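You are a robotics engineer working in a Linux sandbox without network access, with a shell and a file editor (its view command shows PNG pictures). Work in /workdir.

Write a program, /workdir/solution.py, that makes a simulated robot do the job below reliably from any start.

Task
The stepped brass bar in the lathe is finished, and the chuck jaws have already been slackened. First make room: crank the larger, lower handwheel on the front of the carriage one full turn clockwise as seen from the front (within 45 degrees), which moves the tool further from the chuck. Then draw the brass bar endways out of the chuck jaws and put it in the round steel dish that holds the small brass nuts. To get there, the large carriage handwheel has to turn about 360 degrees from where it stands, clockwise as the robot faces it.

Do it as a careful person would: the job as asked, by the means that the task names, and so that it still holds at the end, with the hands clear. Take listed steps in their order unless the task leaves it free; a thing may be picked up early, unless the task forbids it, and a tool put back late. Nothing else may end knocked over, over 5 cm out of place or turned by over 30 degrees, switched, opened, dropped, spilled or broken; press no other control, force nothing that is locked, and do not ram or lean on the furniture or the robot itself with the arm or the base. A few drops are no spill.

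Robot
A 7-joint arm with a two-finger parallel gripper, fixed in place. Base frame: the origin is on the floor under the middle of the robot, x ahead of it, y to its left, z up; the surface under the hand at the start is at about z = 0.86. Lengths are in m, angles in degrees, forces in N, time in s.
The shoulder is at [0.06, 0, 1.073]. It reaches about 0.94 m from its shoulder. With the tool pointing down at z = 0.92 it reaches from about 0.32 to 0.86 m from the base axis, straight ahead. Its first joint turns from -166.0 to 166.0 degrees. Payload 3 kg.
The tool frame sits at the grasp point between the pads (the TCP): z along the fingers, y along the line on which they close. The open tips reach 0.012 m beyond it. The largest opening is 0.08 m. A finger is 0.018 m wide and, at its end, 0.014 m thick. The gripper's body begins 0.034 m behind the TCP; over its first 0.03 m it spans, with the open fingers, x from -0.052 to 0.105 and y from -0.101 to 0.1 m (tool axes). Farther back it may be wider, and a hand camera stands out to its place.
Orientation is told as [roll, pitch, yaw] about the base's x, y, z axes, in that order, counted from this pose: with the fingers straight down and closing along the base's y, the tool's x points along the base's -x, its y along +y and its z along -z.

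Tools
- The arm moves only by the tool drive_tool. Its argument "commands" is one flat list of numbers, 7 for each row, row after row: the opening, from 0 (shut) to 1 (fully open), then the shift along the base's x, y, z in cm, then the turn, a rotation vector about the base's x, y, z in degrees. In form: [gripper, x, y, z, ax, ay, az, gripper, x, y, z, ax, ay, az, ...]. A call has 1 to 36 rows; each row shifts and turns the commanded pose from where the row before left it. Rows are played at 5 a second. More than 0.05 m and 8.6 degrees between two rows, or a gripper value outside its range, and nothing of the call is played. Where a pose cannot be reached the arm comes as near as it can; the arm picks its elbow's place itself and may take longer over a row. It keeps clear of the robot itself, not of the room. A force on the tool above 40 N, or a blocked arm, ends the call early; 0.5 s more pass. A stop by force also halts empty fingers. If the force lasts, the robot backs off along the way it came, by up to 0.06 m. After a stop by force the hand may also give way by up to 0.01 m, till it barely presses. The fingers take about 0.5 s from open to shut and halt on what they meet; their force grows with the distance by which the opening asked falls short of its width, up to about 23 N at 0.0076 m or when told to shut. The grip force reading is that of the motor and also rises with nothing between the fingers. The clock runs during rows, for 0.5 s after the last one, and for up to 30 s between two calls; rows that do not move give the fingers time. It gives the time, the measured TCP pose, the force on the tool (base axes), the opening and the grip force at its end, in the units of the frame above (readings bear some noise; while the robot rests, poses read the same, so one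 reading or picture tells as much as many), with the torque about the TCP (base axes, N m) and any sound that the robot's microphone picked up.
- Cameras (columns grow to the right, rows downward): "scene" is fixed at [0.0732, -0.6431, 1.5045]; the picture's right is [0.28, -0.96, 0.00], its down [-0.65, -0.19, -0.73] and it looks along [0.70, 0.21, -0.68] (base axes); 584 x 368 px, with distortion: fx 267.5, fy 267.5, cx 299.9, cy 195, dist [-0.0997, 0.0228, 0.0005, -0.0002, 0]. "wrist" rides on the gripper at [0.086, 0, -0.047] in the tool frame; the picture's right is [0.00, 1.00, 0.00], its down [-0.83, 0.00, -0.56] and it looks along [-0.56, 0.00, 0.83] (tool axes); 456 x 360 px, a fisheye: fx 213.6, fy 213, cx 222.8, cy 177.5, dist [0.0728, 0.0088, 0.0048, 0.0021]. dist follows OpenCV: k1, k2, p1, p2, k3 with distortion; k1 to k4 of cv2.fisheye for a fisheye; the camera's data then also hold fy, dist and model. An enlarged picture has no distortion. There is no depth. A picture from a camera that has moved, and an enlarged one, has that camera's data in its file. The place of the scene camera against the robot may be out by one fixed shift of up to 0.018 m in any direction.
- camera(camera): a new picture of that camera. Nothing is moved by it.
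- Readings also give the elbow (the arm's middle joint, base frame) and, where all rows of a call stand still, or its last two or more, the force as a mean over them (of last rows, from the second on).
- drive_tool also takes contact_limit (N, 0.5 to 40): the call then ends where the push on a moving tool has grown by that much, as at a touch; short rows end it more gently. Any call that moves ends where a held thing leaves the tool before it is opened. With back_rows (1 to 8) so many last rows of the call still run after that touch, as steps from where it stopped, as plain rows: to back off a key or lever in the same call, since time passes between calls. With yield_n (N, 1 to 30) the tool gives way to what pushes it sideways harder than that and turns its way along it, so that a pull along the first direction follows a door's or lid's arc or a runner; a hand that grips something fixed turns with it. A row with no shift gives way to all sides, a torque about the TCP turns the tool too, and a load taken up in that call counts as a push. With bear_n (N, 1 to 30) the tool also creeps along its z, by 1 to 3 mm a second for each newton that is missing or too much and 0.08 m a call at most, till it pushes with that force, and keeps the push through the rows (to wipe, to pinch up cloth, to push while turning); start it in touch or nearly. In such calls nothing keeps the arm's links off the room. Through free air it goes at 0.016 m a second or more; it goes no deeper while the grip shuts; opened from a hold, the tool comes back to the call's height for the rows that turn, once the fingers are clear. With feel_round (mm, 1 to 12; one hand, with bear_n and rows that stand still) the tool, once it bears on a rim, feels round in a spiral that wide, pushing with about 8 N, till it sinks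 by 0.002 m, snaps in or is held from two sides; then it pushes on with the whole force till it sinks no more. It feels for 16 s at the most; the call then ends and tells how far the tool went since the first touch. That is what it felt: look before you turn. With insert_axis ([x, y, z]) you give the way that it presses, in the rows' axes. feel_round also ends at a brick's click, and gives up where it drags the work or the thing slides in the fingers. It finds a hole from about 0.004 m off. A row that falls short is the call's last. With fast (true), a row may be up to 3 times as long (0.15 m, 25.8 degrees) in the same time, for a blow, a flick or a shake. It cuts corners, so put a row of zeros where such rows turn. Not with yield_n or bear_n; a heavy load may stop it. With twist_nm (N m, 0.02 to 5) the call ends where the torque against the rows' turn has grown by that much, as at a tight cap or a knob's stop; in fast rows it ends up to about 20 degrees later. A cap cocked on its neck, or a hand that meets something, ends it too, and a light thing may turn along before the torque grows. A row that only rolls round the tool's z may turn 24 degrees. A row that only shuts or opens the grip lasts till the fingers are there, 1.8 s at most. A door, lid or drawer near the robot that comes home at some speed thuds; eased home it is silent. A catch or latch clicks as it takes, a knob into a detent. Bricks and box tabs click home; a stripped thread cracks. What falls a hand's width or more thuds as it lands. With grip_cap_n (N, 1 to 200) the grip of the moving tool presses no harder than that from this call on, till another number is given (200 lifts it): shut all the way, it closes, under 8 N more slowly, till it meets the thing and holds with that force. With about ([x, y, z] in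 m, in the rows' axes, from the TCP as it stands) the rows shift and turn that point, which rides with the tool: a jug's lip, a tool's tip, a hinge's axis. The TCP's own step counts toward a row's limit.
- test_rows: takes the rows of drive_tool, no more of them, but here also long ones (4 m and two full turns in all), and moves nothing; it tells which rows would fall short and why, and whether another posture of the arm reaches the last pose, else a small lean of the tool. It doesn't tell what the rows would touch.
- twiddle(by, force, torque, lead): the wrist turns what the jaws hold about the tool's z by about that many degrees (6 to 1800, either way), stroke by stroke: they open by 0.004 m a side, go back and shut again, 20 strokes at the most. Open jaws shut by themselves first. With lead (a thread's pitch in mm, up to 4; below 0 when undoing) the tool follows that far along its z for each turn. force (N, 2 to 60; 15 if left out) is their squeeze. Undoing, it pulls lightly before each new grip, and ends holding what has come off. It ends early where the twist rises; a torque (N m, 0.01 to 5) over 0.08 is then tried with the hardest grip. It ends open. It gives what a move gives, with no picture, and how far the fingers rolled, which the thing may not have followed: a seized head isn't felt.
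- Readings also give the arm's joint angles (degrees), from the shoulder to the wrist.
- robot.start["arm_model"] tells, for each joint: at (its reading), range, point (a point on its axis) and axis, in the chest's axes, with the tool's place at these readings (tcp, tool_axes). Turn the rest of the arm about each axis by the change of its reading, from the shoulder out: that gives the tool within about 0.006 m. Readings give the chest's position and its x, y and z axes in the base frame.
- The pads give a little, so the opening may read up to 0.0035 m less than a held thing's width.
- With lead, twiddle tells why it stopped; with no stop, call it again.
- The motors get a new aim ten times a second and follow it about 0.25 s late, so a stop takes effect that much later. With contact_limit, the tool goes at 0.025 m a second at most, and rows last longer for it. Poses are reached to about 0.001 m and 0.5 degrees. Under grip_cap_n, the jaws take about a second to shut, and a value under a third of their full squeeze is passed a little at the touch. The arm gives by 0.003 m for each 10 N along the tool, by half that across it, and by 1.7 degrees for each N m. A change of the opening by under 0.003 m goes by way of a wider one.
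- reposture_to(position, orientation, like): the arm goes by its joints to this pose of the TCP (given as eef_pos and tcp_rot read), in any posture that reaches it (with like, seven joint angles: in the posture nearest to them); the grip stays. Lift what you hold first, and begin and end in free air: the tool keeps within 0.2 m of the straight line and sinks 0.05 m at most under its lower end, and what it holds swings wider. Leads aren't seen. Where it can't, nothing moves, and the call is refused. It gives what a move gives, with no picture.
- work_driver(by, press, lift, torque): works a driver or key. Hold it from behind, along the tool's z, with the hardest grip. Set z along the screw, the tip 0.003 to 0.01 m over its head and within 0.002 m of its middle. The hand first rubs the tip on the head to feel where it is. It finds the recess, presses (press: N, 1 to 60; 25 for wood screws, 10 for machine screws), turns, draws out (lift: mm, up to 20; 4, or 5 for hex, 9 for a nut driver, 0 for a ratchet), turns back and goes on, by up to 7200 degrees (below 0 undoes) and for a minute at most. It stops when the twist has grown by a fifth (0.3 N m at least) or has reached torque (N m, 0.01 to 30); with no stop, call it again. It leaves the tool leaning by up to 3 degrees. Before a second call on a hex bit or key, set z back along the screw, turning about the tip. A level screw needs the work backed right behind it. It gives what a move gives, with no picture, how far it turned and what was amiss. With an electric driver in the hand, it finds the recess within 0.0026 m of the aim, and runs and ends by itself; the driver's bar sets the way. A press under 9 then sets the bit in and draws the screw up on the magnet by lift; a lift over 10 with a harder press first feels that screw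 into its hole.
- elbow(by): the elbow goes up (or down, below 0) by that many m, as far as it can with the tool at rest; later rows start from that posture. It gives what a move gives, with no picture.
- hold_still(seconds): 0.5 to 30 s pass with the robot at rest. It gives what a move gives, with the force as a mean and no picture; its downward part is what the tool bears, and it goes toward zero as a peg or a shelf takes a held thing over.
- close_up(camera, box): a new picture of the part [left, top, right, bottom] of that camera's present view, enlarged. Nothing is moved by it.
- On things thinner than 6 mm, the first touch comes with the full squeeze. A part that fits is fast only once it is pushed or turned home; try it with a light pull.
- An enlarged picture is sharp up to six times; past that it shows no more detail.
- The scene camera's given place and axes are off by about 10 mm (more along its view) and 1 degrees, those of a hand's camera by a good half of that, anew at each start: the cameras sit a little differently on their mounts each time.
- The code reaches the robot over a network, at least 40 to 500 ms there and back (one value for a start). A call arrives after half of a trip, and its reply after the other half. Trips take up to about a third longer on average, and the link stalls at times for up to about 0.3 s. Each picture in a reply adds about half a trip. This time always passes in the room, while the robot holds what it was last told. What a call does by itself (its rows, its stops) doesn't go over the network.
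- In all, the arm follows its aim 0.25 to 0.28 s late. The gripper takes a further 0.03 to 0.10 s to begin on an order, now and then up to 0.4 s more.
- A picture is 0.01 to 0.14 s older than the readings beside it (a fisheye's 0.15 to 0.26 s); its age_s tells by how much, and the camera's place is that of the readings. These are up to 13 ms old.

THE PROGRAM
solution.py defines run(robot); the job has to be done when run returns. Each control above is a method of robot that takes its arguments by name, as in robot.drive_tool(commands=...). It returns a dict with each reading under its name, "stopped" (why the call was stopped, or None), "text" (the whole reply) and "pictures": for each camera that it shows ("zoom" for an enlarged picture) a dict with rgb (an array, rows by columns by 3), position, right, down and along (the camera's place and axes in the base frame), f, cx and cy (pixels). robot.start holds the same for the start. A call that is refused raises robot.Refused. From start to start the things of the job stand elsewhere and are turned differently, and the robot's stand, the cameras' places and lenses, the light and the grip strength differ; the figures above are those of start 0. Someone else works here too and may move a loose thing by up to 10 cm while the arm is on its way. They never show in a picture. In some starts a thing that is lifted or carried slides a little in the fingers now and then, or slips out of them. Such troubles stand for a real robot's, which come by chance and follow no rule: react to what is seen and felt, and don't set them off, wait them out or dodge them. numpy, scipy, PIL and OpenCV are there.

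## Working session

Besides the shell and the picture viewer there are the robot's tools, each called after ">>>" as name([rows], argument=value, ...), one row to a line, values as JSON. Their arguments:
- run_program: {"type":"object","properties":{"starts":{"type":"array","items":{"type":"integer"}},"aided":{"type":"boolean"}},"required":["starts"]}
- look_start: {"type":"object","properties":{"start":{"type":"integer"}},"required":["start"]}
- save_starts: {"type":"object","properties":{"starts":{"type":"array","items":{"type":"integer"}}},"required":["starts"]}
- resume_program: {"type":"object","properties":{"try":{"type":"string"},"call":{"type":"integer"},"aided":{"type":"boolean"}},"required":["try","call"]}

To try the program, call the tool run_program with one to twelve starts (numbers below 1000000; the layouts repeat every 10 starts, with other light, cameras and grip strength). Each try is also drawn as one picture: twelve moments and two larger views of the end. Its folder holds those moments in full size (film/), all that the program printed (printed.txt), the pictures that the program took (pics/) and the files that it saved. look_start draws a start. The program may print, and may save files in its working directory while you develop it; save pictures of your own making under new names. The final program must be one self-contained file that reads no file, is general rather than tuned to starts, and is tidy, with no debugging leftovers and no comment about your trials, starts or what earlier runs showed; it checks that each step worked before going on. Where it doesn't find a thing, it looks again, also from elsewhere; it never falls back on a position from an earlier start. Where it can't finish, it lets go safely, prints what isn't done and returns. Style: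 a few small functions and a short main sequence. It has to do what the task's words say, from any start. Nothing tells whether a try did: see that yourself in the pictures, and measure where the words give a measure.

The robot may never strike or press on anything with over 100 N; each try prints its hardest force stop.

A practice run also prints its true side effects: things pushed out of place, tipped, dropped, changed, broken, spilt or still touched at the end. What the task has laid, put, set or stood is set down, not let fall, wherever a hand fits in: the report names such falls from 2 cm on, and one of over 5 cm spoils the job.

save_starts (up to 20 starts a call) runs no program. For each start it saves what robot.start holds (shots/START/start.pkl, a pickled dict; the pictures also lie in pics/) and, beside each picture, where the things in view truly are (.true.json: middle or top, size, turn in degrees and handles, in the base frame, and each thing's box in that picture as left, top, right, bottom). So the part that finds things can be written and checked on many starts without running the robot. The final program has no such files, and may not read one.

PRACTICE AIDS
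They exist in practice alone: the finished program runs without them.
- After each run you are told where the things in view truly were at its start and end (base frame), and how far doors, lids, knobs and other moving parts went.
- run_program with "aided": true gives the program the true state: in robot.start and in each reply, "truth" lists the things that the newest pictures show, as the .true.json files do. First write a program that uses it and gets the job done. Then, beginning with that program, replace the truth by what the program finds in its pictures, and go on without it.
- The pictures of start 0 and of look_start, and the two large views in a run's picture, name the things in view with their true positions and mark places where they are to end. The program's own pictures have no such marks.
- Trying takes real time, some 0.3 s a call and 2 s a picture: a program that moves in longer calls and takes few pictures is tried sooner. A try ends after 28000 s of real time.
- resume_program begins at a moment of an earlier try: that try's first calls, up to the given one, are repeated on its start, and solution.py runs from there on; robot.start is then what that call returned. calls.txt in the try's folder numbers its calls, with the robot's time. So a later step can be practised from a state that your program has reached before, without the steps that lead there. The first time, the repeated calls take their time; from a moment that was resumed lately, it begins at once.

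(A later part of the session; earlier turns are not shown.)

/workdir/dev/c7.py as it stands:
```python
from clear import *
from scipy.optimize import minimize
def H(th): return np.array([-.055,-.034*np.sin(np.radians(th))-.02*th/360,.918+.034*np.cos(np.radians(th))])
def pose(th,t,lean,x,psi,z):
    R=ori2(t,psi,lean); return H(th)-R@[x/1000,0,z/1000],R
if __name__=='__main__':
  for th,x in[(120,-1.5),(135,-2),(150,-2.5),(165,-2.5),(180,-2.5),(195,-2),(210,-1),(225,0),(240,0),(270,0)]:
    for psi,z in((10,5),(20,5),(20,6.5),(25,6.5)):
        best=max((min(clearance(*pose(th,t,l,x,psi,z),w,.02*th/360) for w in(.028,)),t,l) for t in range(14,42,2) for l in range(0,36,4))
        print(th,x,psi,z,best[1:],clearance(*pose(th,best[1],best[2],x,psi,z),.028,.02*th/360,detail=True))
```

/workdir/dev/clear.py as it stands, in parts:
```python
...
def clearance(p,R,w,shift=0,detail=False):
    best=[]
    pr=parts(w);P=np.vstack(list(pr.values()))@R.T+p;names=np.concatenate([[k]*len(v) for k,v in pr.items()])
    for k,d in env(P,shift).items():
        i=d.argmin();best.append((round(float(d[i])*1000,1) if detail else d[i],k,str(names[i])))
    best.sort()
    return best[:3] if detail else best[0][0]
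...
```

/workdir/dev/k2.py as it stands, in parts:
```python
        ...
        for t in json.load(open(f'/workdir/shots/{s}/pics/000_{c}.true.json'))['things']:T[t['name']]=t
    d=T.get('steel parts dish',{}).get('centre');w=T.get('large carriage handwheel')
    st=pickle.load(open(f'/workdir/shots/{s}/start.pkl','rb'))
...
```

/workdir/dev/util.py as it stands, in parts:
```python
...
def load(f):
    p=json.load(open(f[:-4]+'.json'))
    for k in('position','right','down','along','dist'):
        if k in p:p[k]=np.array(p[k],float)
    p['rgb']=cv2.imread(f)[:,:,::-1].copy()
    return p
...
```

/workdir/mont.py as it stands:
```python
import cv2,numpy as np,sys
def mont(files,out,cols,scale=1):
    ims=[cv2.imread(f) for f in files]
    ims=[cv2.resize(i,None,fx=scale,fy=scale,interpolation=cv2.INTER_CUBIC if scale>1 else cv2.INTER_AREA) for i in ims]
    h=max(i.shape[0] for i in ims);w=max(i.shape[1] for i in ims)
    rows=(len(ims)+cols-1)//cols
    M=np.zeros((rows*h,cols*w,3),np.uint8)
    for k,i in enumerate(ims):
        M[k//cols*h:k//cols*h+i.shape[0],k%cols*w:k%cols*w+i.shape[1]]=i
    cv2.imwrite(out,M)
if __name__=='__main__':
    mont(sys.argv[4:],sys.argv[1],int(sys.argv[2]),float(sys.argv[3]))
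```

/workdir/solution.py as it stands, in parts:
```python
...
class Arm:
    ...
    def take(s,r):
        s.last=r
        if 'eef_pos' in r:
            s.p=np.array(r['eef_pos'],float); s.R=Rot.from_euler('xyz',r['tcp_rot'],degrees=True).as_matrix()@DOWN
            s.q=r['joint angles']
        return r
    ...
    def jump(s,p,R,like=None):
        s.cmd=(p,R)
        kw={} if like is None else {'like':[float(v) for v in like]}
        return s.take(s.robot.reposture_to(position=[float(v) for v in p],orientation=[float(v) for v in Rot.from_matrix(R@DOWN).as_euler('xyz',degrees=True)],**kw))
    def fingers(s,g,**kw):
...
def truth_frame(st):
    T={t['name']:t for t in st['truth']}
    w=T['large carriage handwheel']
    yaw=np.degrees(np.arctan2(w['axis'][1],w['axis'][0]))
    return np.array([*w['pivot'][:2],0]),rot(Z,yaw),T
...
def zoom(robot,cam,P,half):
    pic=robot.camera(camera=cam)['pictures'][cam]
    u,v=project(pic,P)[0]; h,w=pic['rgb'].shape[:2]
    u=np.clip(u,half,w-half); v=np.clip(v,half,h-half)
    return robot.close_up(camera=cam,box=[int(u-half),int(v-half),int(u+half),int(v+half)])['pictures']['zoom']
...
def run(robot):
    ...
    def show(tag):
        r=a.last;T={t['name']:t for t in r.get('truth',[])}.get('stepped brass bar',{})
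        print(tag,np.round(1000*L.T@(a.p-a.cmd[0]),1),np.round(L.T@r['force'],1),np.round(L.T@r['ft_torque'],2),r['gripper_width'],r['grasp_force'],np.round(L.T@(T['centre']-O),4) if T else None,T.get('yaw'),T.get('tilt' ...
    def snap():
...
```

View /tmp/m.png

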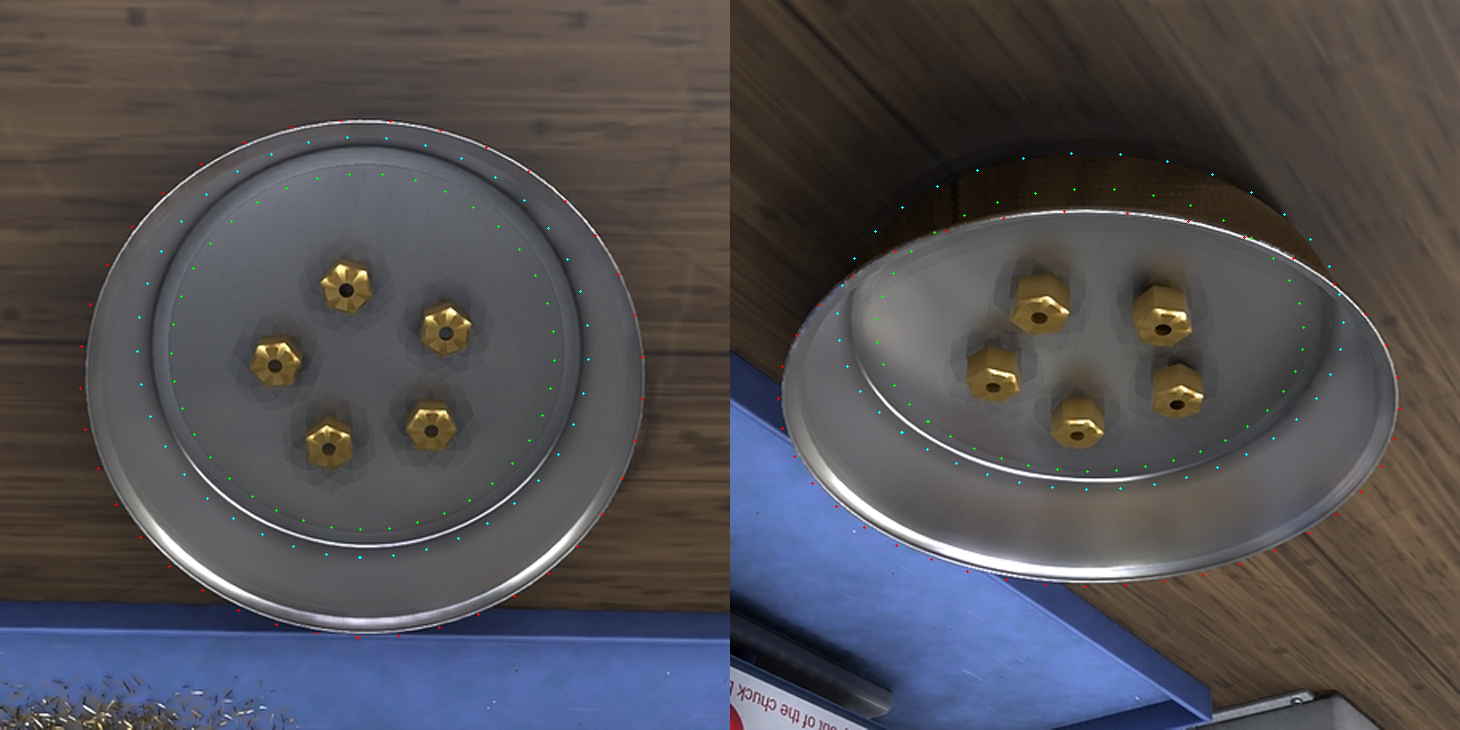

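```bash
cd /workdir
cat > dev/core.py <<'E'
import cv2
import numpy as np
from scipy.ndimage import gaussian_filter, map_coordinates, maximum_filter
from scipy.optimize import least_squares, minimize
from scipy.spatial.transform import Rotation

X, Y, Z = np.eye(3)
DOWN = np.diag([-1.0, 1.0, -1.0])
FULL_OPENING = 0.08


class GiveUp(Exception):
    """A step could not be completed."""


def turn(axis, degrees):
    return Rotation.from_rotvec(np.radians(degrees) * axis).as_matrix()


def bearing(vector):
    return np.degrees(np.arctan2(vector[1], vector[0]))


def wrapped(degrees):
    return (degrees + 180) % 360 - 180


def unit(vectors):
    return vectors / np.linalg.norm(vectors, axis=-1, keepdims=True)


class Frame:
    """An upright frame: an origin and a yaw in the base frame."""

    def __init__(self, origin, yaw=0.0):
        self.origin, self.yaw, self.axes = np.asarray(origin, float), yaw, turn(Z, yaw)

    def __call__(self, points):
        return self.origin + np.asarray(points) @ self.axes.T

    def local(self, points):
        return (points - self.origin) @ self.axes

    def shifted(self, offset):
        return Frame(self(offset), self.yaw)


class View:
    """A picture together with the camera that took it."""

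    def __init__(self, picture):
        self.picture = picture
        self.rgb = np.asarray(picture["rgb"], np.float32)
        self.position = np.array(picture["position"], float)
        axes = np.column_stack([picture[name] for name in ("right", "down", "along")])
        self.axes = Rotation.from_matrix(axes).as_matrix()
        self.centre = np.array([picture["cx"], picture["cy"]])
        self.focal = np.array([picture["f"], picture.get("fy", picture["f"])])

    def corrected(self, error):
        """The same view with the camera's mounting error (shift, rotation vector) taken out."""
        view = View(self.picture)
        view.position = view.position + view.axes @ error[:3]
        view.axes = view.axes @ Rotation.from_rotvec(error[3:]).as_matrix()
        return view

    def lens(self, rays):
        """Pixels at which rays, given in the camera's axes, are seen."""
        if self.picture.get("model") != "fisheye":
            return self.centre + self.focal * rays[..., :2] / np.maximum(rays[..., 2:], 1e-4)
        side = np.linalg.norm(rays[..., :2], axis=-1, keepdims=True) + 1e-9
        angle = np.arctan2(side, rays[..., 2:])
        radius = angle * np.polyval([*self.picture["dist"][::-1], 1], angle ** 2)
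        return self.centre + self.focal * rays[..., :2] * radius / side

    def pixels(self, points):
        return self.lens((points - self.position) @ self.axes)

    def colours(self, points):
        """Red, green and blue at these points; zero outside the picture."""
        u, v = np.moveaxis(self.pixels(points), -1, 0)
        return [map_coordinates(self.rgb[..., k], [v, u], order=1) for k in range(3)]


class Arm:
    """Moves the tool to absolute poses and takes pictures with the hand camera."""

    def __init__(self, robot):
        self.robot, self.opening = robot, FULL_OPENING
        self.read(robot.start, resync=True)
        self.camera = View(robot.start["pictures"]["wrist"])
        self.mount = (self.camera.position - self.position) @ self.axes, self.axes.T @ self.camera.axes
        self.camera_error = np.zeros(6)

    def read(self, reply, resync=False):
        self.position, self.width = np.array(reply["eef_pos"]), reply["gripper_width"]
        self.axes = Rotation.from_euler("xyz", reply["tcp_rot"], degrees=True).as_matrix() @ DOWN
        self.joints, self.force = reply["joint angles"], np.array(reply["force"])
        self.reply = reply
        if resync or reply["stopped"]:
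            self.aim = self.position, self.axes
            if not resync: print('STOP', reply['stopped'])

    def rows(self, poses, step):
        rows, (position, axes) = [], self.aim
        for next_position, next_axes in poses:
            shift = next_position - position
            spin = Rotation.from_matrix(next_axes @ axes.T).as_rotvec(degrees=True)
            count = int(max(np.linalg.norm(shift) / step, np.linalg.norm(spin) / 8)) + 1
            row = [self.opening / FULL_OPENING, *(100 * shift / count), *(spin / count)]
            rows += [[float(value) for value in row]] * count
            position, axes = next_position, next_axes
        return rows

    def follow(self, poses, step=0.04, **limits):
        """Goes through the poses; tells whether it did so without being stopped."""
        rows, self.aim = self.rows(poses, step), poses[-1]
        for first in range(0, len(rows), 36):
            reply = self.robot.drive_tool(commands=sum(rows[first:first + 36], []), **limits)
            self.read(reply)
            if reply["stopped"]:
                return False
        return True

    def move(self, position, axes=None, **limits):
        return self.follow([(position, self.aim[1] if axes is None else axes)], **limits)

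    def shift(self, offset, **limits):
        return self.move(self.aim[0] + offset, **limits)

    def fingers(self, opening, **limits):
        self.opening = opening
        self.follow([self.aim], **limits)

    def reposture(self, position, axes, like):
        angles = Rotation.from_matrix(axes @ DOWN).as_euler("xyz", degrees=True)
        self.aim = position, axes
        self.read(self.robot.reposture_to(position=position.tolist(), orientation=angles.tolist(),
                                          like=[float(angle) for angle in like]))

    def look(self, target=None, half=130):
        """The hand camera's whole picture, or an enlarged part of it around a point."""
        self.read(self.robot.hold_still(seconds=0.5))
        if target is None:
            picture = self.robot.camera(camera="wrist")["pictures"]["wrist"]
        else:
            ray = ((target - self.position) @ self.axes - self.mount[0]) @ self.mount[1]
            size = np.array(self.camera.rgb.shape[1::-1])
            u, v = np.clip(self.camera.lens(ray), half, size - half).astype(int).tolist()
            box = [u - half, v - half, u + half, v + half]
            picture = self.robot.close_up(camera="wrist", box=box)["pictures"]["zoom"]
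        return View(picture).corrected(self.camera_error)

    def facing(self, eye, target, roll=0.0):
        """The tool pose that puts the hand camera at the eye point, looking at the target."""
        along = unit(target - eye)
        right = unit(np.cross(Z, along))
        camera = turn(along, roll) @ np.column_stack([right, np.cross(along, right), along])
        axes = camera @ self.mount[1].T
        return eye - axes @ self.mount[0], axes
E
cat > dev/e9.py <<'E'

import pickle
CRANK = np.array([(0,9,-3,5,1,3),(30,9,3,5,0,3),(60,12,18,5,0,3),(90,20,27,5,-1,4),(120,25,23,12,-1.5,5),(150,28,20,19,-2.5,6),(165,33,22,20,-3,6),(180,36,22,20,-2.5,6),(210,33,16,14,-1,5),(240,26,9,8,0,4),(270,17,3,5,0,3),(315,11,-3,5,0,3),(360,9,-3,5,1,3)])
def level(lathe,dip,heading,lean=0):
    return lathe.axes@turn(Z,heading)@turn(Y,dip)@turn(X,-lean)@turn(Y,-90)@turn(Z,180)@DOWN
def run(robot):
    a=Arm(robot); T={t['name']:t for t in robot.start['truth']}; w=T['large carriage handwheel']
    lathe=Frame([*w['pivot'][:2],0],bearing(w['axis'])); data={'start':robot.start['pictures']['wrist'],'lathe':(lathe.origin,lathe.yaw)}
    def keep(k,v):
        data.setdefault(k,[]).append((v.picture,a.reply.get('truth'),a.position,a.axes)); pickle.dump(data,open('data.pkl','wb'))
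    def truth(n):
        return {t['name']:t for t in robot.camera(camera='wrist')['truth']}.get(n)
    a.move(np.r_[a.aim[0][:2],1.28])
    for eye,target,roll in(((-.25,.2,1.25),(-.08,.2,.86),0),((-.27,.05,1.2),(-.08,.1,.86),60),((-.18,.15,1.2),(-.06,.1,.86),-60),((-.32,.1,1.1),(-.03,.05,.9),0)):
        a.move(*a.facing(lathe(eye),lathe(target),roll));keep('survey',a.look(lathe(target)))
    az=bearing(lathe.origin);need=wrapped(az-lathe.yaw)+17
    a.move(lathe([-.2,.05,1.25]),lathe.axes@DOWN)
    a.reposture(lathe([-.15,0,1.12]),level(lathe,20,25),[az+10,10,-25,135,130,60,38])
    def views(k,dy):
        for y,h in((-.11,30),(-.03,max(need,10)),(.05,max(need,0))):
            a.move(lathe([-.19,y+dy,.94]),level(lathe,10,h));keep(k,a.look(lathe([-.03,dy,.945]),90))
    views('wheel0',0)
    def pose(th,mid):
        dip,lean,heading,x,z=[np.interp(th,CRANK[:,0],c) for c in CRANK.T[1:]]
        x+=5.5*np.radians(th-mid)*np.sin(np.radians(mid))
        R=level(lathe,dip,max(heading,need),lean)
        return lathe([-.055,-.034*np.sin(np.radians(th))-.02*th/360,.918+.034*np.cos(np.radians(th))])-R@[x/1000,0,z/1000],R
    a.fingers(.026)
    p,R=pose(0,15)
    a.move(p-0.06*lathe.axes@X,R);a.move(p,R,contact_limit=6)
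    log=[]
    for t0 in range(0,360,30):
        a.move(*pose(t0,t0+15));a.fingers(0,grip_cap_n=6);w0=a.width
        a.follow([pose(t0+th,t0+15) for th in range(5,36,5)])
        n={t['name']:t.get('now') for t in a.reply['truth']}.get('large carriage handwheel',0)
        log.append((round(n-1890),round(np.linalg.norm(a.force)),round(w0*1000),round(a.width*1000)));a.fingers(.026)
    print(*log)
    a.shift(-.07*lathe.axes@X)
    views('wheel1',-.02)
    a.move(lathe([-.17,0,1.15]),level(lathe,20,25))
    def over(lean,tilt=16):return lathe.axes@turn(Y,-tilt)@turn(X,lean)@turn(Z,-90)@DOWN
    a.reposture(lathe([-.05,.1,1.25]),over(10),[az+15,10,0,95,5,65,az-lathe.yaw+100])
    a.fingers(.032)
    for tilt in(55,35,10):
        R=over(5,tilt);eye=lathe([.124-.15*np.sin(np.radians(tilt)),.185,1.051+.15*np.cos(np.radians(tilt))])+.03*Z*(tilt>50)
        a.move(eye-R@a.mount[0],R) if 0 else None
    for eye in((-.03,.19,1.16),(.03,.2,1.2),(.1,.2,1.23)):
        R=over(-15,bearing([eye[2]-1.051,.124-eye[0]]))
        a.move(lathe(eye)-R@a.mount[0]+.0*Z,R) if 0 else None
    for x,z,tilt in((-.02,1.19,45),(.085,1.19,16)):
        a.move(lathe([x,.13,z]),over(5,tilt));keep('bar',a.look(lathe([.124,.2,1.051]),70))
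    R=over(10);g=lathe([.124,.186,1.051])-R@[0,0,.004]
    a.move(g-.05*R[:,2],R);a.move(g,contact_limit=5);a.fingers(0,grip_cap_n=200);w0=a.width
    a.shift(-.016*lathe.axes@Y,step=.005);a.fingers(.02);a.move(g,contact_limit=5);a.fingers(0)
    a.shift(-.043*lathe.axes@Y,step=.005);keep('held',a.look(a.position+.02*a.axes@X,90));print('bar',w0,a.width,truth('stepped brass bar'))
    a.shift(.1*Z)
    a.move(lathe([-.14,.15,1.17]),lathe.axes@turn(Z,-45)@DOWN)
    a.move(lathe([-.15,.3,1.15]),lathe.axes@DOWN);keep('dish0',a.look())
    d=np.array(truth('steel parts dish')['centre']);d[2]=.88
    for yaw in(0,):
        a.move(d+[0,0,.13]+.03*lathe.axes@X,lathe.axes@DOWN);keep('dish',a.look(d,110))
    nuts=np.array([t['centre'] for t in robot.camera(camera='wrist')['truth'] if 'nut' in t['name']]);print(len(nuts),np.round(nuts-d,3).tolist())
    best=None
    for yaw in range(-90,91,3):
        F=Frame(d,bearing(d)+yaw);n=F.local(nuts)
        for side in(-1,1):
            c=(.038-side*n[:,1]).min()
            if best is None or c>best[0]:best=(c,F,side)
    c,F,side=best;R=F.axes@turn(Y,-5)@DOWN;p=F([.009,side*.038,.885+.012-.88])
    a.move(p+.06*Z,R);keep('over',a.look(d,130));ok=a.move(p,contact_limit=3);print('place',c,ok,a.position-p,a.force,truth('stepped brass bar'))
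    a.fingers(.014);a.shift(.03*Z,step=.01);a.fingers(.08);a.move(d+[0,0,.13]+.03*lathe.axes@X,lathe.axes@DOWN);keep('end',a.look(d,110))
E
python - <<'E'
import re
s=open('/workdir/dev/e9.py').read()
i=s.index("    for tilt in(55,35,10):");j=s.index("    for x,z,tilt in")
open('/workdir/dev/e9.py','w').write(s[:i]+s[j:])
E
cat dev/core.py dev/e9.py > solution.py && python -c "
import sys;sys.path.insert(0,'dev')
from core import *
import pickle
class R: start=pickle.load(open('shots/0/start.pkl','rb'))
a=Arm(R);print(a.mount);print(a.facing(np.array([.4,0,1.3]),np.array([.67,0,.9])))"
```

```text
(array([ 0.0861, -0.0015, -0.0459]), array([[ 9.22923557e-04, -8.27203264e-01, -5.61902045e-01],
       [ 9.99999525e-01,  5.87957208e-04,  7.76937904e-04],
       [-3.12311212e-04, -5.61902496e-01,  8.27203414e-01]]))
(array([0.48596629, 0.0014062 , 1.25384711]), array([[-9.99995270e-01,  9.22003219e-04, -2.93428293e-03],
       [ 9.22923557e-04,  9.99999525e-01, -3.12311212e-04],
       [ 2.93399358e-03, -3.15017854e-04, -9.99995646e-01]]))
```

```bash
cd /workdir && python - <<'E'
import sys;sys.path.insert(0,'dev')
from core import *
import pickle
np.set_printoptions(precision=1,suppress=True,linewidth=150)
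print([ (1000*(z['position']-p)@R).round(1).tolist() for p,R,w,z in pickle.load(open('runs/005_start3/geo.pkl','rb'))][::2])
for s in range(8):
    class R: start=pickle.load(open(f'shots/{s}/start.pkl','rb'))
    print(1000*Arm(R).mount[0],end=' ')
E
```

```text
[[84.7, 1.1, -46.1], [84.9, 1.0, -46.2], [85.7, 0.4, -45.9], [85.7, 1.1, -46.3], [86.8, 1.3, -46.8], [85.7, 0.8, -45.8], [86.0, 1.2, -45.9], [85.0, 0.9, -46.6], [84.7, 1.2, -46.3]]
[ 86.1  -1.5 -45.9] [ 86.8  -0.1 -46. ] [ 86.7   1.  -45.6] [ 85.2   0.8 -46.3] [ 85.2   0.9 -46. ] [ 84.5  -0.3 -46.2] [ 86.7   0.1 -46. ] [ 87.6   0.2 -45.9] 
```

>>> run_program(starts=[10], aided=true)

```text
start 10: the program ran to its end; ended at 161 s after 126 calls; force stops 0; side effects: none; picture: runs/012_start10/film.png
truly, at the start (base frame, m): large carriage handwheel middle [0.676, 0.196, 0.92], turned to 1890.0 degrees (shut 0.0, open 360.0); stepped brass bar middle [0.627, 0.447, 1.051], turned 45.0 degrees; steel parts dish middle [0.32, 0.204, 0.881], turned -168.0 degrees; tool post lever middle [0.709, 0.242, 1.101], turned to 0.0 degrees (shut 0.0, open 90.0); swarf-covered tool holder middle [0.705, 0.3, 1.073], turned -45.0 degrees; chuck jaw middle [0.61, 0.433, 1.045], slid to 0.0008 (shut -0.001, open 0.009); chuck jaw middle [0.629, 0.453, 1.075], slid to 0.0008 (shut -0.001, open 0.009); cross slide handwheel middle [0.662, 0.161, 0.998], turned to 0.0 degrees (shut 0.0, open 360.0); lathe chuck middle [0.599, 0.475, 1.052], turned to -0.0 degrees (shut 0.0, open 360.0); direction switch middle [0.429, 0.451, 0.985], turned to 45.0 degrees (shut -45.0, open 45.0); top slide middle [0.739, 0.246, 1.038], slid to -0.0 (shut -0.008, open 0.03); black rubber mat middle [0.506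, 0.578, 1.127], turned -45.0 degrees; speed dial middle [0.375, 0.505, 0.987], turned to 40.0 degrees (shut -120.0, open 120.0); cross slide middle [0.754, 0.251, 1.004], slid to 0.0 (shut -0.02, open 0.012); red stop button middle [0.427, 0.453, 0.932], slid to -0.0 (shut 0.0, open 0.005); spare union nut middle [0.337, 0.223, 0.878], turned -99.0 degrees
truly, at the end (base frame, m): large carriage handwheel middle [0.69, 0.182, 0.92], turned to 2253.8 degrees (shut 0.0, open 360.0); stepped brass bar middle [0.362, 0.213, 0.878], turned -38.0 degrees; steel parts dish middle [0.321, 0.204, 0.881], turned -168.0 degrees; spare union nut middle [0.338, 0.224, 0.878], turned -99.0 degrees; spare union nut middle [0.344, 0.194, 0.878], turned -122.0 degrees; spare union nut middle [0.307, 0.227, 0.878], turned -76.0 degrees; spare union nut middle [0.318, 0.178, 0.878], turned -145.0 degrees; spare union nut middle [0.295, 0.199, 0.878], turned -168.0 degrees; direction switch middle [0.429, 0.451, 0.985], turned to 45.0 degrees (shut -45.0, open 45.0); red stop button middle [0.427, 0.453, 0.932], slid to -0.0 (shut 0.0, open 0.005); speed dial middle [0.375, 0.505, 0.987], turned to 40.0 degrees (shut -120.0, open 120.0); chuck jaw middle [0.61, 0.433, 1.045], slid to 0.0008 (shut -0.001, open 0.009); cross slide handwheel middle [0.676, 0.147, 0.998], turned to 0.2 degrees (shut 0.0, open 360.0); lathe chuck middle [0.599, 0.475, 1.052], turned to -0.0 degrees (shut 0.0, open 360.0); chuck jaw middle [0.629, 0.453, 1.075], slid to 0.0008 (shut -0.001, open 0.009); swarf-covered tool holder middle [0.719, 0.285, 1.073], turned -45.0 degrees
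truly, parts that move: large carriage handwheel turns from 0 (shut) to 360 (open) degrees: 1890 at the start, 1888.9 to 2253.8 on the way, 2253.8 at the end; tool post lever turns from 0 (shut) to 90 (open) degrees: 0 at the start, 0 to 0 on the way, 0 at the end; chuck jaw slides from -1 (shut) to 9 (open) mm: 0.8 at the start, 0.8 to 0.8 on the way, 0.8 at the end; cross slide handwheel turns from 0 (shut) to 360 (open) degrees: 0 at the start, 0 to 0.2 on the way, 0.2 at the end; lathe chuck turns from 0 (shut) to 360 (open) degrees: -0 at the start, -0 to -0 on the way, -0 at the end; direction switch turns from -45 (shut) to 45 (open) degrees: 45 at the start, 45 to 45 on the way, 45 at the end; top slide slides from -8 (shut) to 30 (open) mm: -0 at the start, -0 to -0 on the way, -0 at the end; speed dial turns from -120 (shut) to 120 (open) degrees: 40 at the start, 40 to 40 on the way, 40 at the end
STOP stopped in row 4: the held thing left the tool; the commanded pose is now the measured one
STOP stopped in row 7: the held thing left the tool; the commanded pose is now the measured one
(34, 3, 13, 13) (63, 2, 13, 14) (96, 3, 14, 15) (126, 6, 15, 16) (153, 4, 16, 18) (183, 5, 18, 19) (190, 4, 20, 19) (231, 4, 17, 15) (262, 3, 14, 13) (297, 11, 13, 13) (334, 3, 13, 13) (363, 3, 13, 13)
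bar 0.0071 0.0071 {'name': 'stepped brass bar', 'centre': [0.669, 0.406, 1.05], 'size': [0.008, 0.009, 0.08], 'yaw': 38.0, 'tilt': 92, 'foot_top_z': [1.045, 1.056]}
5 [[0.017, 0.019, -0.002], [0.023, -0.011, -0.002], [-0.014, 0.022, -0.002], [-0.003, -0.026, -0.002], [-0.026, -0.006, -0.002]]
place 0.01754863587156382 True [ 0.00176218 -0.00120614  0.0004    ] [ 0.1 -0.4 -0.1] {'name': 'stepped brass bar', 'centre': [0.359, 0.211, 0.89], 'size': [0.008, 0.009, 0.08], 'yaw': -146.0, 'tilt': 77, 'foot_top_z': [0.875, 0.905]}
```

```bash
cd /workdir; sed -n 20,56p runs/012_start10/calls.txt | tr '\n' ';' | sed 's/drive_tool/d/g'; cat > dev/e10.py <<'E'
def run(robot):
    a=Arm0(robot); lathe=Frame([.689,.21,0],45);need=5
    def pose(th,mid):
        dip,lean,heading,x,z=[np.interp(th,CRANK[:,0],c) for c in CRANK.T[1:]]
        x+=5.5*np.radians(th-mid)*np.sin(np.radians(mid))
        R=level(lathe,dip,max(heading,need),lean)
        return lathe([-.055,-.034*np.sin(np.radians(th))-.02*th/360,.918+.034*np.cos(np.radians(th))])-R@[x/1000,0,z/1000],R
    def snap(t):
        r=robot.close_up(camera='wrist',box=[163,210,283,330])
        print(t,{t['name']:t.get('now') for t in r['truth']}.get('large carriage handwheel',0)-1890,np.round(a.force@a.axes,1),a.width,a.reply['grasp_force'],np.round(1000*(a.position-a.aim[0])@a.axes,1))
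    a.opening=.026
    for t0 in(180,210):
        a.move(*pose(t0,t0+15));snap('open');a.fingers(0,grip_cap_n=6);snap('grip')
        for k in(5,15,25):
            a.follow([pose(t0+th,t0+15) for th in (k,k+5)]);snap(t0+k+5)
        a.fingers(.026)
class Arm0(Arm):
    def __init__(s,robot):
        s.robot=robot;s.opening=.08;s.read(robot.start,True)
E
```

```text
20 24.9 s hold_still;21 25.0 s close_up;22 26.3 s d;23 27.4 s hold_still;24 27.5 s close_up;25 28.6 s d;26 29.8 s d;27 32.8 s d;28 33.6 s d;29 36.0 s d;30 38.0 s d;31 39.3 s d;32 40.1 s d;33 42.5 s d;34 44.5 s d;35 45.5 s d;36 46.3 s d;37 48.6 s d;38 51.1 s d;39 52.2 s d;40 53.0 s d;41 54.6 s d;42 56.6 s d;43 58.1 s d;44 58.9 s d;45 61.0 s d;46 63.0 s d;47 64.1 s d;48 64.9 s d;49 66.1 s d;50 68.2 s d;51 69.2 s d;52 70.0 s d;53 72.0 s d;54 73.2 s d;55 74.8 s d;56 75.5 s d;
```

```bash
cd /workdir && (cat dev/core.py; sed -n 2,5p dev/e9.py; cat dev/e10.py) > solution.py
```

```text
(no output)
```

>>> resume_program(try="012_start10", call=51, aided=true)

```text
start 10: the program ran to its end; ended at 87 s after 22 calls; force stops 0; side effects: none; picture: runs/013_start10/film.png
truly, at the start (base frame, m): large carriage handwheel middle [0.676, 0.196, 0.92], turned to 1890.0 degrees (shut 0.0, open 360.0); stepped brass bar middle [0.627, 0.447, 1.051], turned 45.0 degrees; steel parts dish middle [0.32, 0.204, 0.881], turned -168.0 degrees; tool post lever middle [0.709, 0.242, 1.101], turned to 0.0 degrees (shut 0.0, open 90.0); swarf-covered tool holder middle [0.705, 0.3, 1.073], turned -45.0 degrees; chuck jaw middle [0.61, 0.433, 1.045], slid to 0.0008 (shut -0.001, open 0.009); chuck jaw middle [0.629, 0.453, 1.075], slid to 0.0008 (shut -0.001, open 0.009); cross slide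 handwheel middle [0.662, 0.161, 0.998], turned to 0.0 degrees (shut 0.0, open 360.0); lathe chuck middle [0.599, 0.475, 1.052], turned to -0.0 degrees (shut 0.0, open 360.0); direction switch middle [0.429, 0.451, 0.985], turned to 45.0 degrees (shut -45.0, open 45.0); top slide middle [0.739, 0.246, 1.038], slid to -0.0 (shut -0.008, open 0.03); black rubber mat middle [0.506, 0.578, 1.127], turned -45.0 degrees; speed dial middle [0.375, 0.505, 0.987], turned to 40.0 degrees (shut -120.0, open 120.0); cross slide middle [0.754, 0.251, 1.004], slid to 0.0 (shut -0.02, open 0.012); red stop button middle [0.427, 0.453, 0.932], slid to -0.0 (shut 0.0, open 0.005); spare union nut middle [0.337, 0.223, 0.878], turned -99.0 degrees
truly, at the end (base frame, m): large carriage handwheel middle [0.684, 0.188, 0.917], turned to 2125.1 degrees (shut 0.0, open 360.0); steel parts dish middle [0.32, 0.204, 0.881], turned -168.0 degrees; cross slide handwheel middle [0.671, 0.152, 0.998], turned to 0.2 degrees (shut 0.0, open 360.0); feed lever middle [0.749, 0.127, 0.93], turned to 0.1 degrees (shut 0.0, open 50.0); cross slide middle [0.763, 0.242, 1.004], slid to 0.0 (shut -0.02, open 0.012); lathe carriage middle [0.79, 0.254, 0.967], slid to 0.1181 (shut -0.024, open 0.13); top slide middle [0.748, 0.237, 1.038], slid to -0.0 (shut -0.008, open 0.03); swarf-covered tool holder middle [0.714, 0.29, 1.073], turned -45.0 degrees; tool post lever middle [0.718, 0.233, 1.101], turned to 0.0 degrees (shut 0.0, open 90.0); small top slide handwheel middle [0.826, 0.158, 1.033], turned to 0.0 degrees (shut 0.0, open 360.0); tailstock quill middle [0.867, 0.208, 1.052], slid to 0.0 (shut 0.0, open 0.036); spare union nut middle [0.317, 0.178, 0.878], turned -145.0 degrees; tailstock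 clamp lever middle [0.914, 0.087, 1.043], turned to 0.0 degrees (shut 0.0, open 60.0); tailstock middle [0.946, 0.133, 1.002], slid to -0.04 (shut -0.04, open 0.14); lathe chuck middle [0.599, 0.475, 1.052], turned to -0.0 degrees (shut 0.0, open 360.0); red stop button middle [0.427, 0.453, 0.932], slid to -0.0 (shut 0.0, open 0.005)
truly, parts that move: large carriage handwheel turns from 0 (shut) to 360 (open) degrees: 1890 at the start, 1888.7 to 2125.1 on the way, 2125.1 at the end; tool post lever turns from 0 (shut) to 90 (open) degrees: 0 at the start, 0 to 0 on the way, 0 at the end; chuck jaw slides from -1 (shut) to 9 (open) mm: 0.8 at the start, 0.8 to 0.8 on the way, 0.8 at the end; cross slide handwheel turns from 0 (shut) to 360 (open) degrees: 0 at the start, 0 to 0.2 on the way, 0.2 at the end; lathe chuck turns from 0 (shut) to 360 (open) degrees: -0 at the start, -0 to -0 on the way, -0 at the end; direction switch turns from -45 (shut) to 45 (open) degrees: 45 at the start, 45 to 45 on the way, 45 at the end; top slide slides from -8 (shut) to 30 (open) mm: -0 at the start, -0 to -0 on the way, -0 at the end; speed dial turns from -120 (shut) to 120 (open) degrees: 40 at the start, 40 to 40 on the way, 40 at the end
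open 183.0 [ 0.3  0.6 -0.7] 0.0263 0.5 [ 1.  -1.8  1.9]
grip 187.69999999999982 [ 0.2 -0.1 -0.9] 0.0215 3.9 [ 0.5 -1.7  2.1]
190 194.5999999999999 [ 0.3  3.5 -1.7] 0.0202 2.8 [ 0.6 -0.2  1.6]
200 205.5 [ 2.4  3.2 -3.4] 0.0196 3.9 [ 0.9 -0.7  1.7]
STOP stopped in row 2: the held thing left the tool; the commanded pose is now the measured one
210 213.5 [-1.5  0.4  0.2] 0.0186 4.3 [0. 0. 0.]
open 213.5 [-0.4 -0.1  0.6] 0.0254 0.0 [-0.6  0.5  0. ]
grip 212.9000000000001 [-0.6 -1.9 -0.4] 0.0173 8.5 [-0.7  0.1 -0.1]
220 220.19999999999982 [-2.4  0.3 -1.6] 0.0162 4.1 [-0.9  0.7 -0.6]
STOP stopped in row 2: the held thing left the tool; the commanded pose is now the measured one
230 228.5 [-0.5  0.2 -1. ] 0.0156 3.6 [0. 0. 0.]
240 235.0999999999999 [-0.6  2.5 -1.3] 0.0147 4.0 [-1.1  1.3 -0.6]
```

```bash
cd /workdir && python mont.py /tmp/m.png 5 0.62 $(ls runs/013_start10/pics/*zoom.png | tail -10)
```

```text
(no output)
```

View /tmp/m.png

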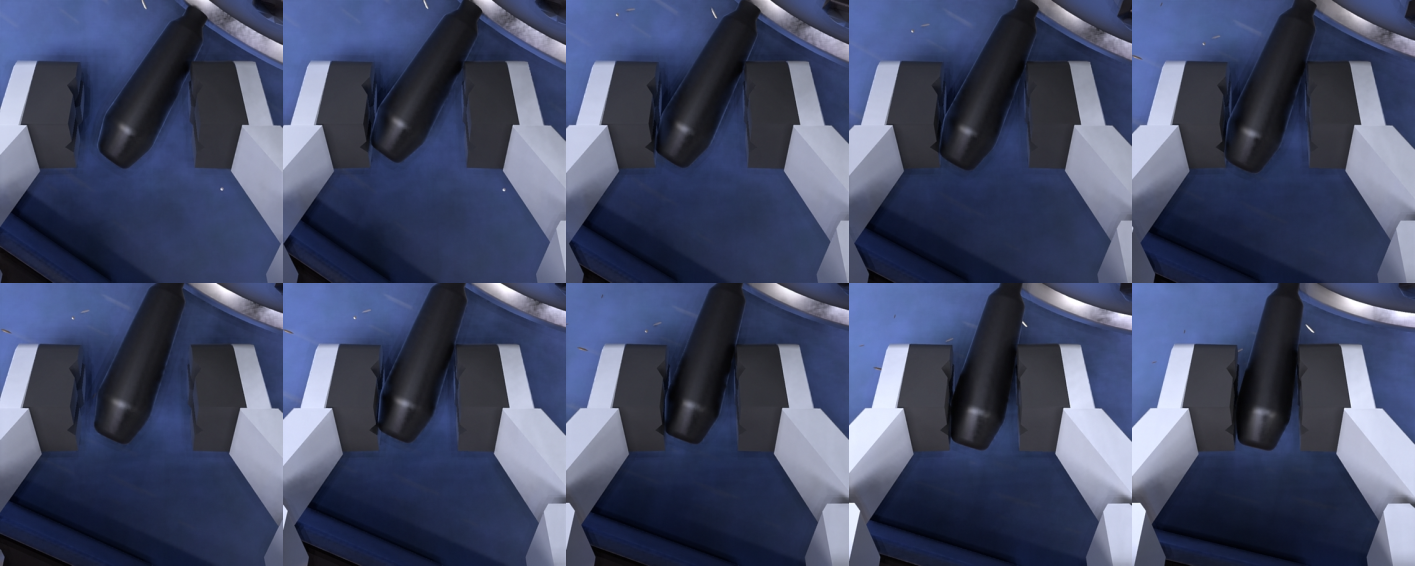

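```bash
cd /workdir && cat > dev/c8.py <<'E'
from c7 import *
K=np.array([(0,9,-3,5,1,3),(30,9,3,5,0,3),(60,12,18,5,0,3),(90,20,27,5,-1,4),(120,25,23,12,-1.5,5),(150,28,20,19,-2.5,6),(165,33,22,20,-3,6),(180,36,22,20,-2.5,6),(210,33,16,14,-1,5),(240,26,9,8,0,4),(270,17,3,5,0,3),(315,11,-3,5,0,3),(360,9,-3,5,1,3)])
for th in range(0,361,15):
    dip,lean,h,x,z=[np.interp(th,K[:,0],c) for c in K.T[1:]];o=[]
    for need in(0,22):
        p,R=pose(th,dip,lean,x,max(h,need),z);sh=.02*th/360
        d=np.array([-np.cos(np.radians(dip)),0,np.sin(np.radians(dip))])
        o.append((round(1000*clearance(p,R,.028,sh)),min(clearance(p+s*d,R,.028,sh,True)[0] for s in np.arange(.01,.081,.01))))
    print(th,o)
E
cd dev && python c8.py; cd ..; python - <<'E'
s=open('/workdir/dev/e9.py').read()
s=s.replace("        x+=5.5","        heading=np.interp(mid,CRANK[:,0],CRANK[:,3]);x+=5.5").replace("range(5,36,5)","np.linspace(5,33,7)").replace(".026)",".028)")
s=s.replace("print(len(nuts),np.round(nuts-d,3).tolist())","pass").replace("print('bar',w0,a.width,truth('stepped brass bar'))","print('bar',w0,a.width)").replace(",a.position-p,a.force,truth('stepped brass bar'))",")")
open('/workdir/dev/e9.py','w').write(s)
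E
cat dev/core.py dev/e9.py > solution.py
```

```text
0 [(9, (8.2, 'small', 'fp')), (8, (7.8, 'small', 'fp'))]
15 [(10, (9.2, 'small', 'fp')), (9, (8.5, 'small', 'fp'))]
30 [(14, (13.6, 'small', 'fm')), (14, (12.6, 'small', 'fp'))]
45 [(18, (19.3, 'small', 'fp')), (16, (17.9, 'small', 'fp'))]
60 [(21, (23.2, 'shandle', 'body')), (14, (23.6, 'feed', 'fp'))]
75 [(19, (24.9, 'shandle', 'body')), (13, (22.7, 'shandle', 'cam'))]
90 [(17, (21.3, 'table', 'body')), (11, (18.0, 'shandle', 'cam'))]
105 [(14, (16.2, 'shandle', 'cam')), (6, (11.5, 'shandle', 'cam'))]
120 [(12, (13.0, 'shandle', 'cam')), (7, (8.1, 'shandle', 'cam'))]
135 [(9, (13.0, 'table', 'body')), (5, (11.2, 'shandle', 'cam'))]
150 [(6, (10.5, 'lip', 'fm')), (6, (10.0, 'lip', 'fm'))]
165 [(1, (8.2, 'small', 'cam')), (1, (8.4, 'lip', 'fm'))]
180 [(5, (8.3, 'lip', 'fm')), (5, (8.0, 'lip', 'fm'))]
195 [(6, (9.8, 'lip', 'fm')), (6, (8.9, 'lip', 'fm'))]
210 [(10, (13.3, 'lip', 'fm')), (9, (11.8, 'lip', 'fm'))]
225 [(11, (16.1, 'table', 'box')), (10, (14.7, 'wheel', 'fp'))]
240 [(12, (17.8, 'table', 'box')), (9, (15.3, 'wheel', 'fp'))]
255 [(12, (20.0, 'table', 'box')), (9, (16.4, 'wheel', 'fp'))]
270 [(14, (23.3, 'table', 'box')), (10, (18.2, 'wheel', 'fp'))]
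285 [(16, (25.9, 'wheel', 'fp')), (10, (19.6, 'wheel', 'fp'))]
300 [(18, (24.8, 'small', 'fp')), (11, (19.4, 'shandle', 'body'))]
315 [(18, (18.3, 'small', 'fp')), (12, (15.9, 'small', 'fp'))]
330 [(13, (12.6, 'small', 'fp')), (10, (11.3, 'small', 'fp'))]
345 [(10, (9.3, 'small', 'fp')), (8, (8.3, 'small', 'fp'))]
360 [(9, (8.2, 'small', 'fp')), (8, (7.8, 'small', 'fp'))]
```

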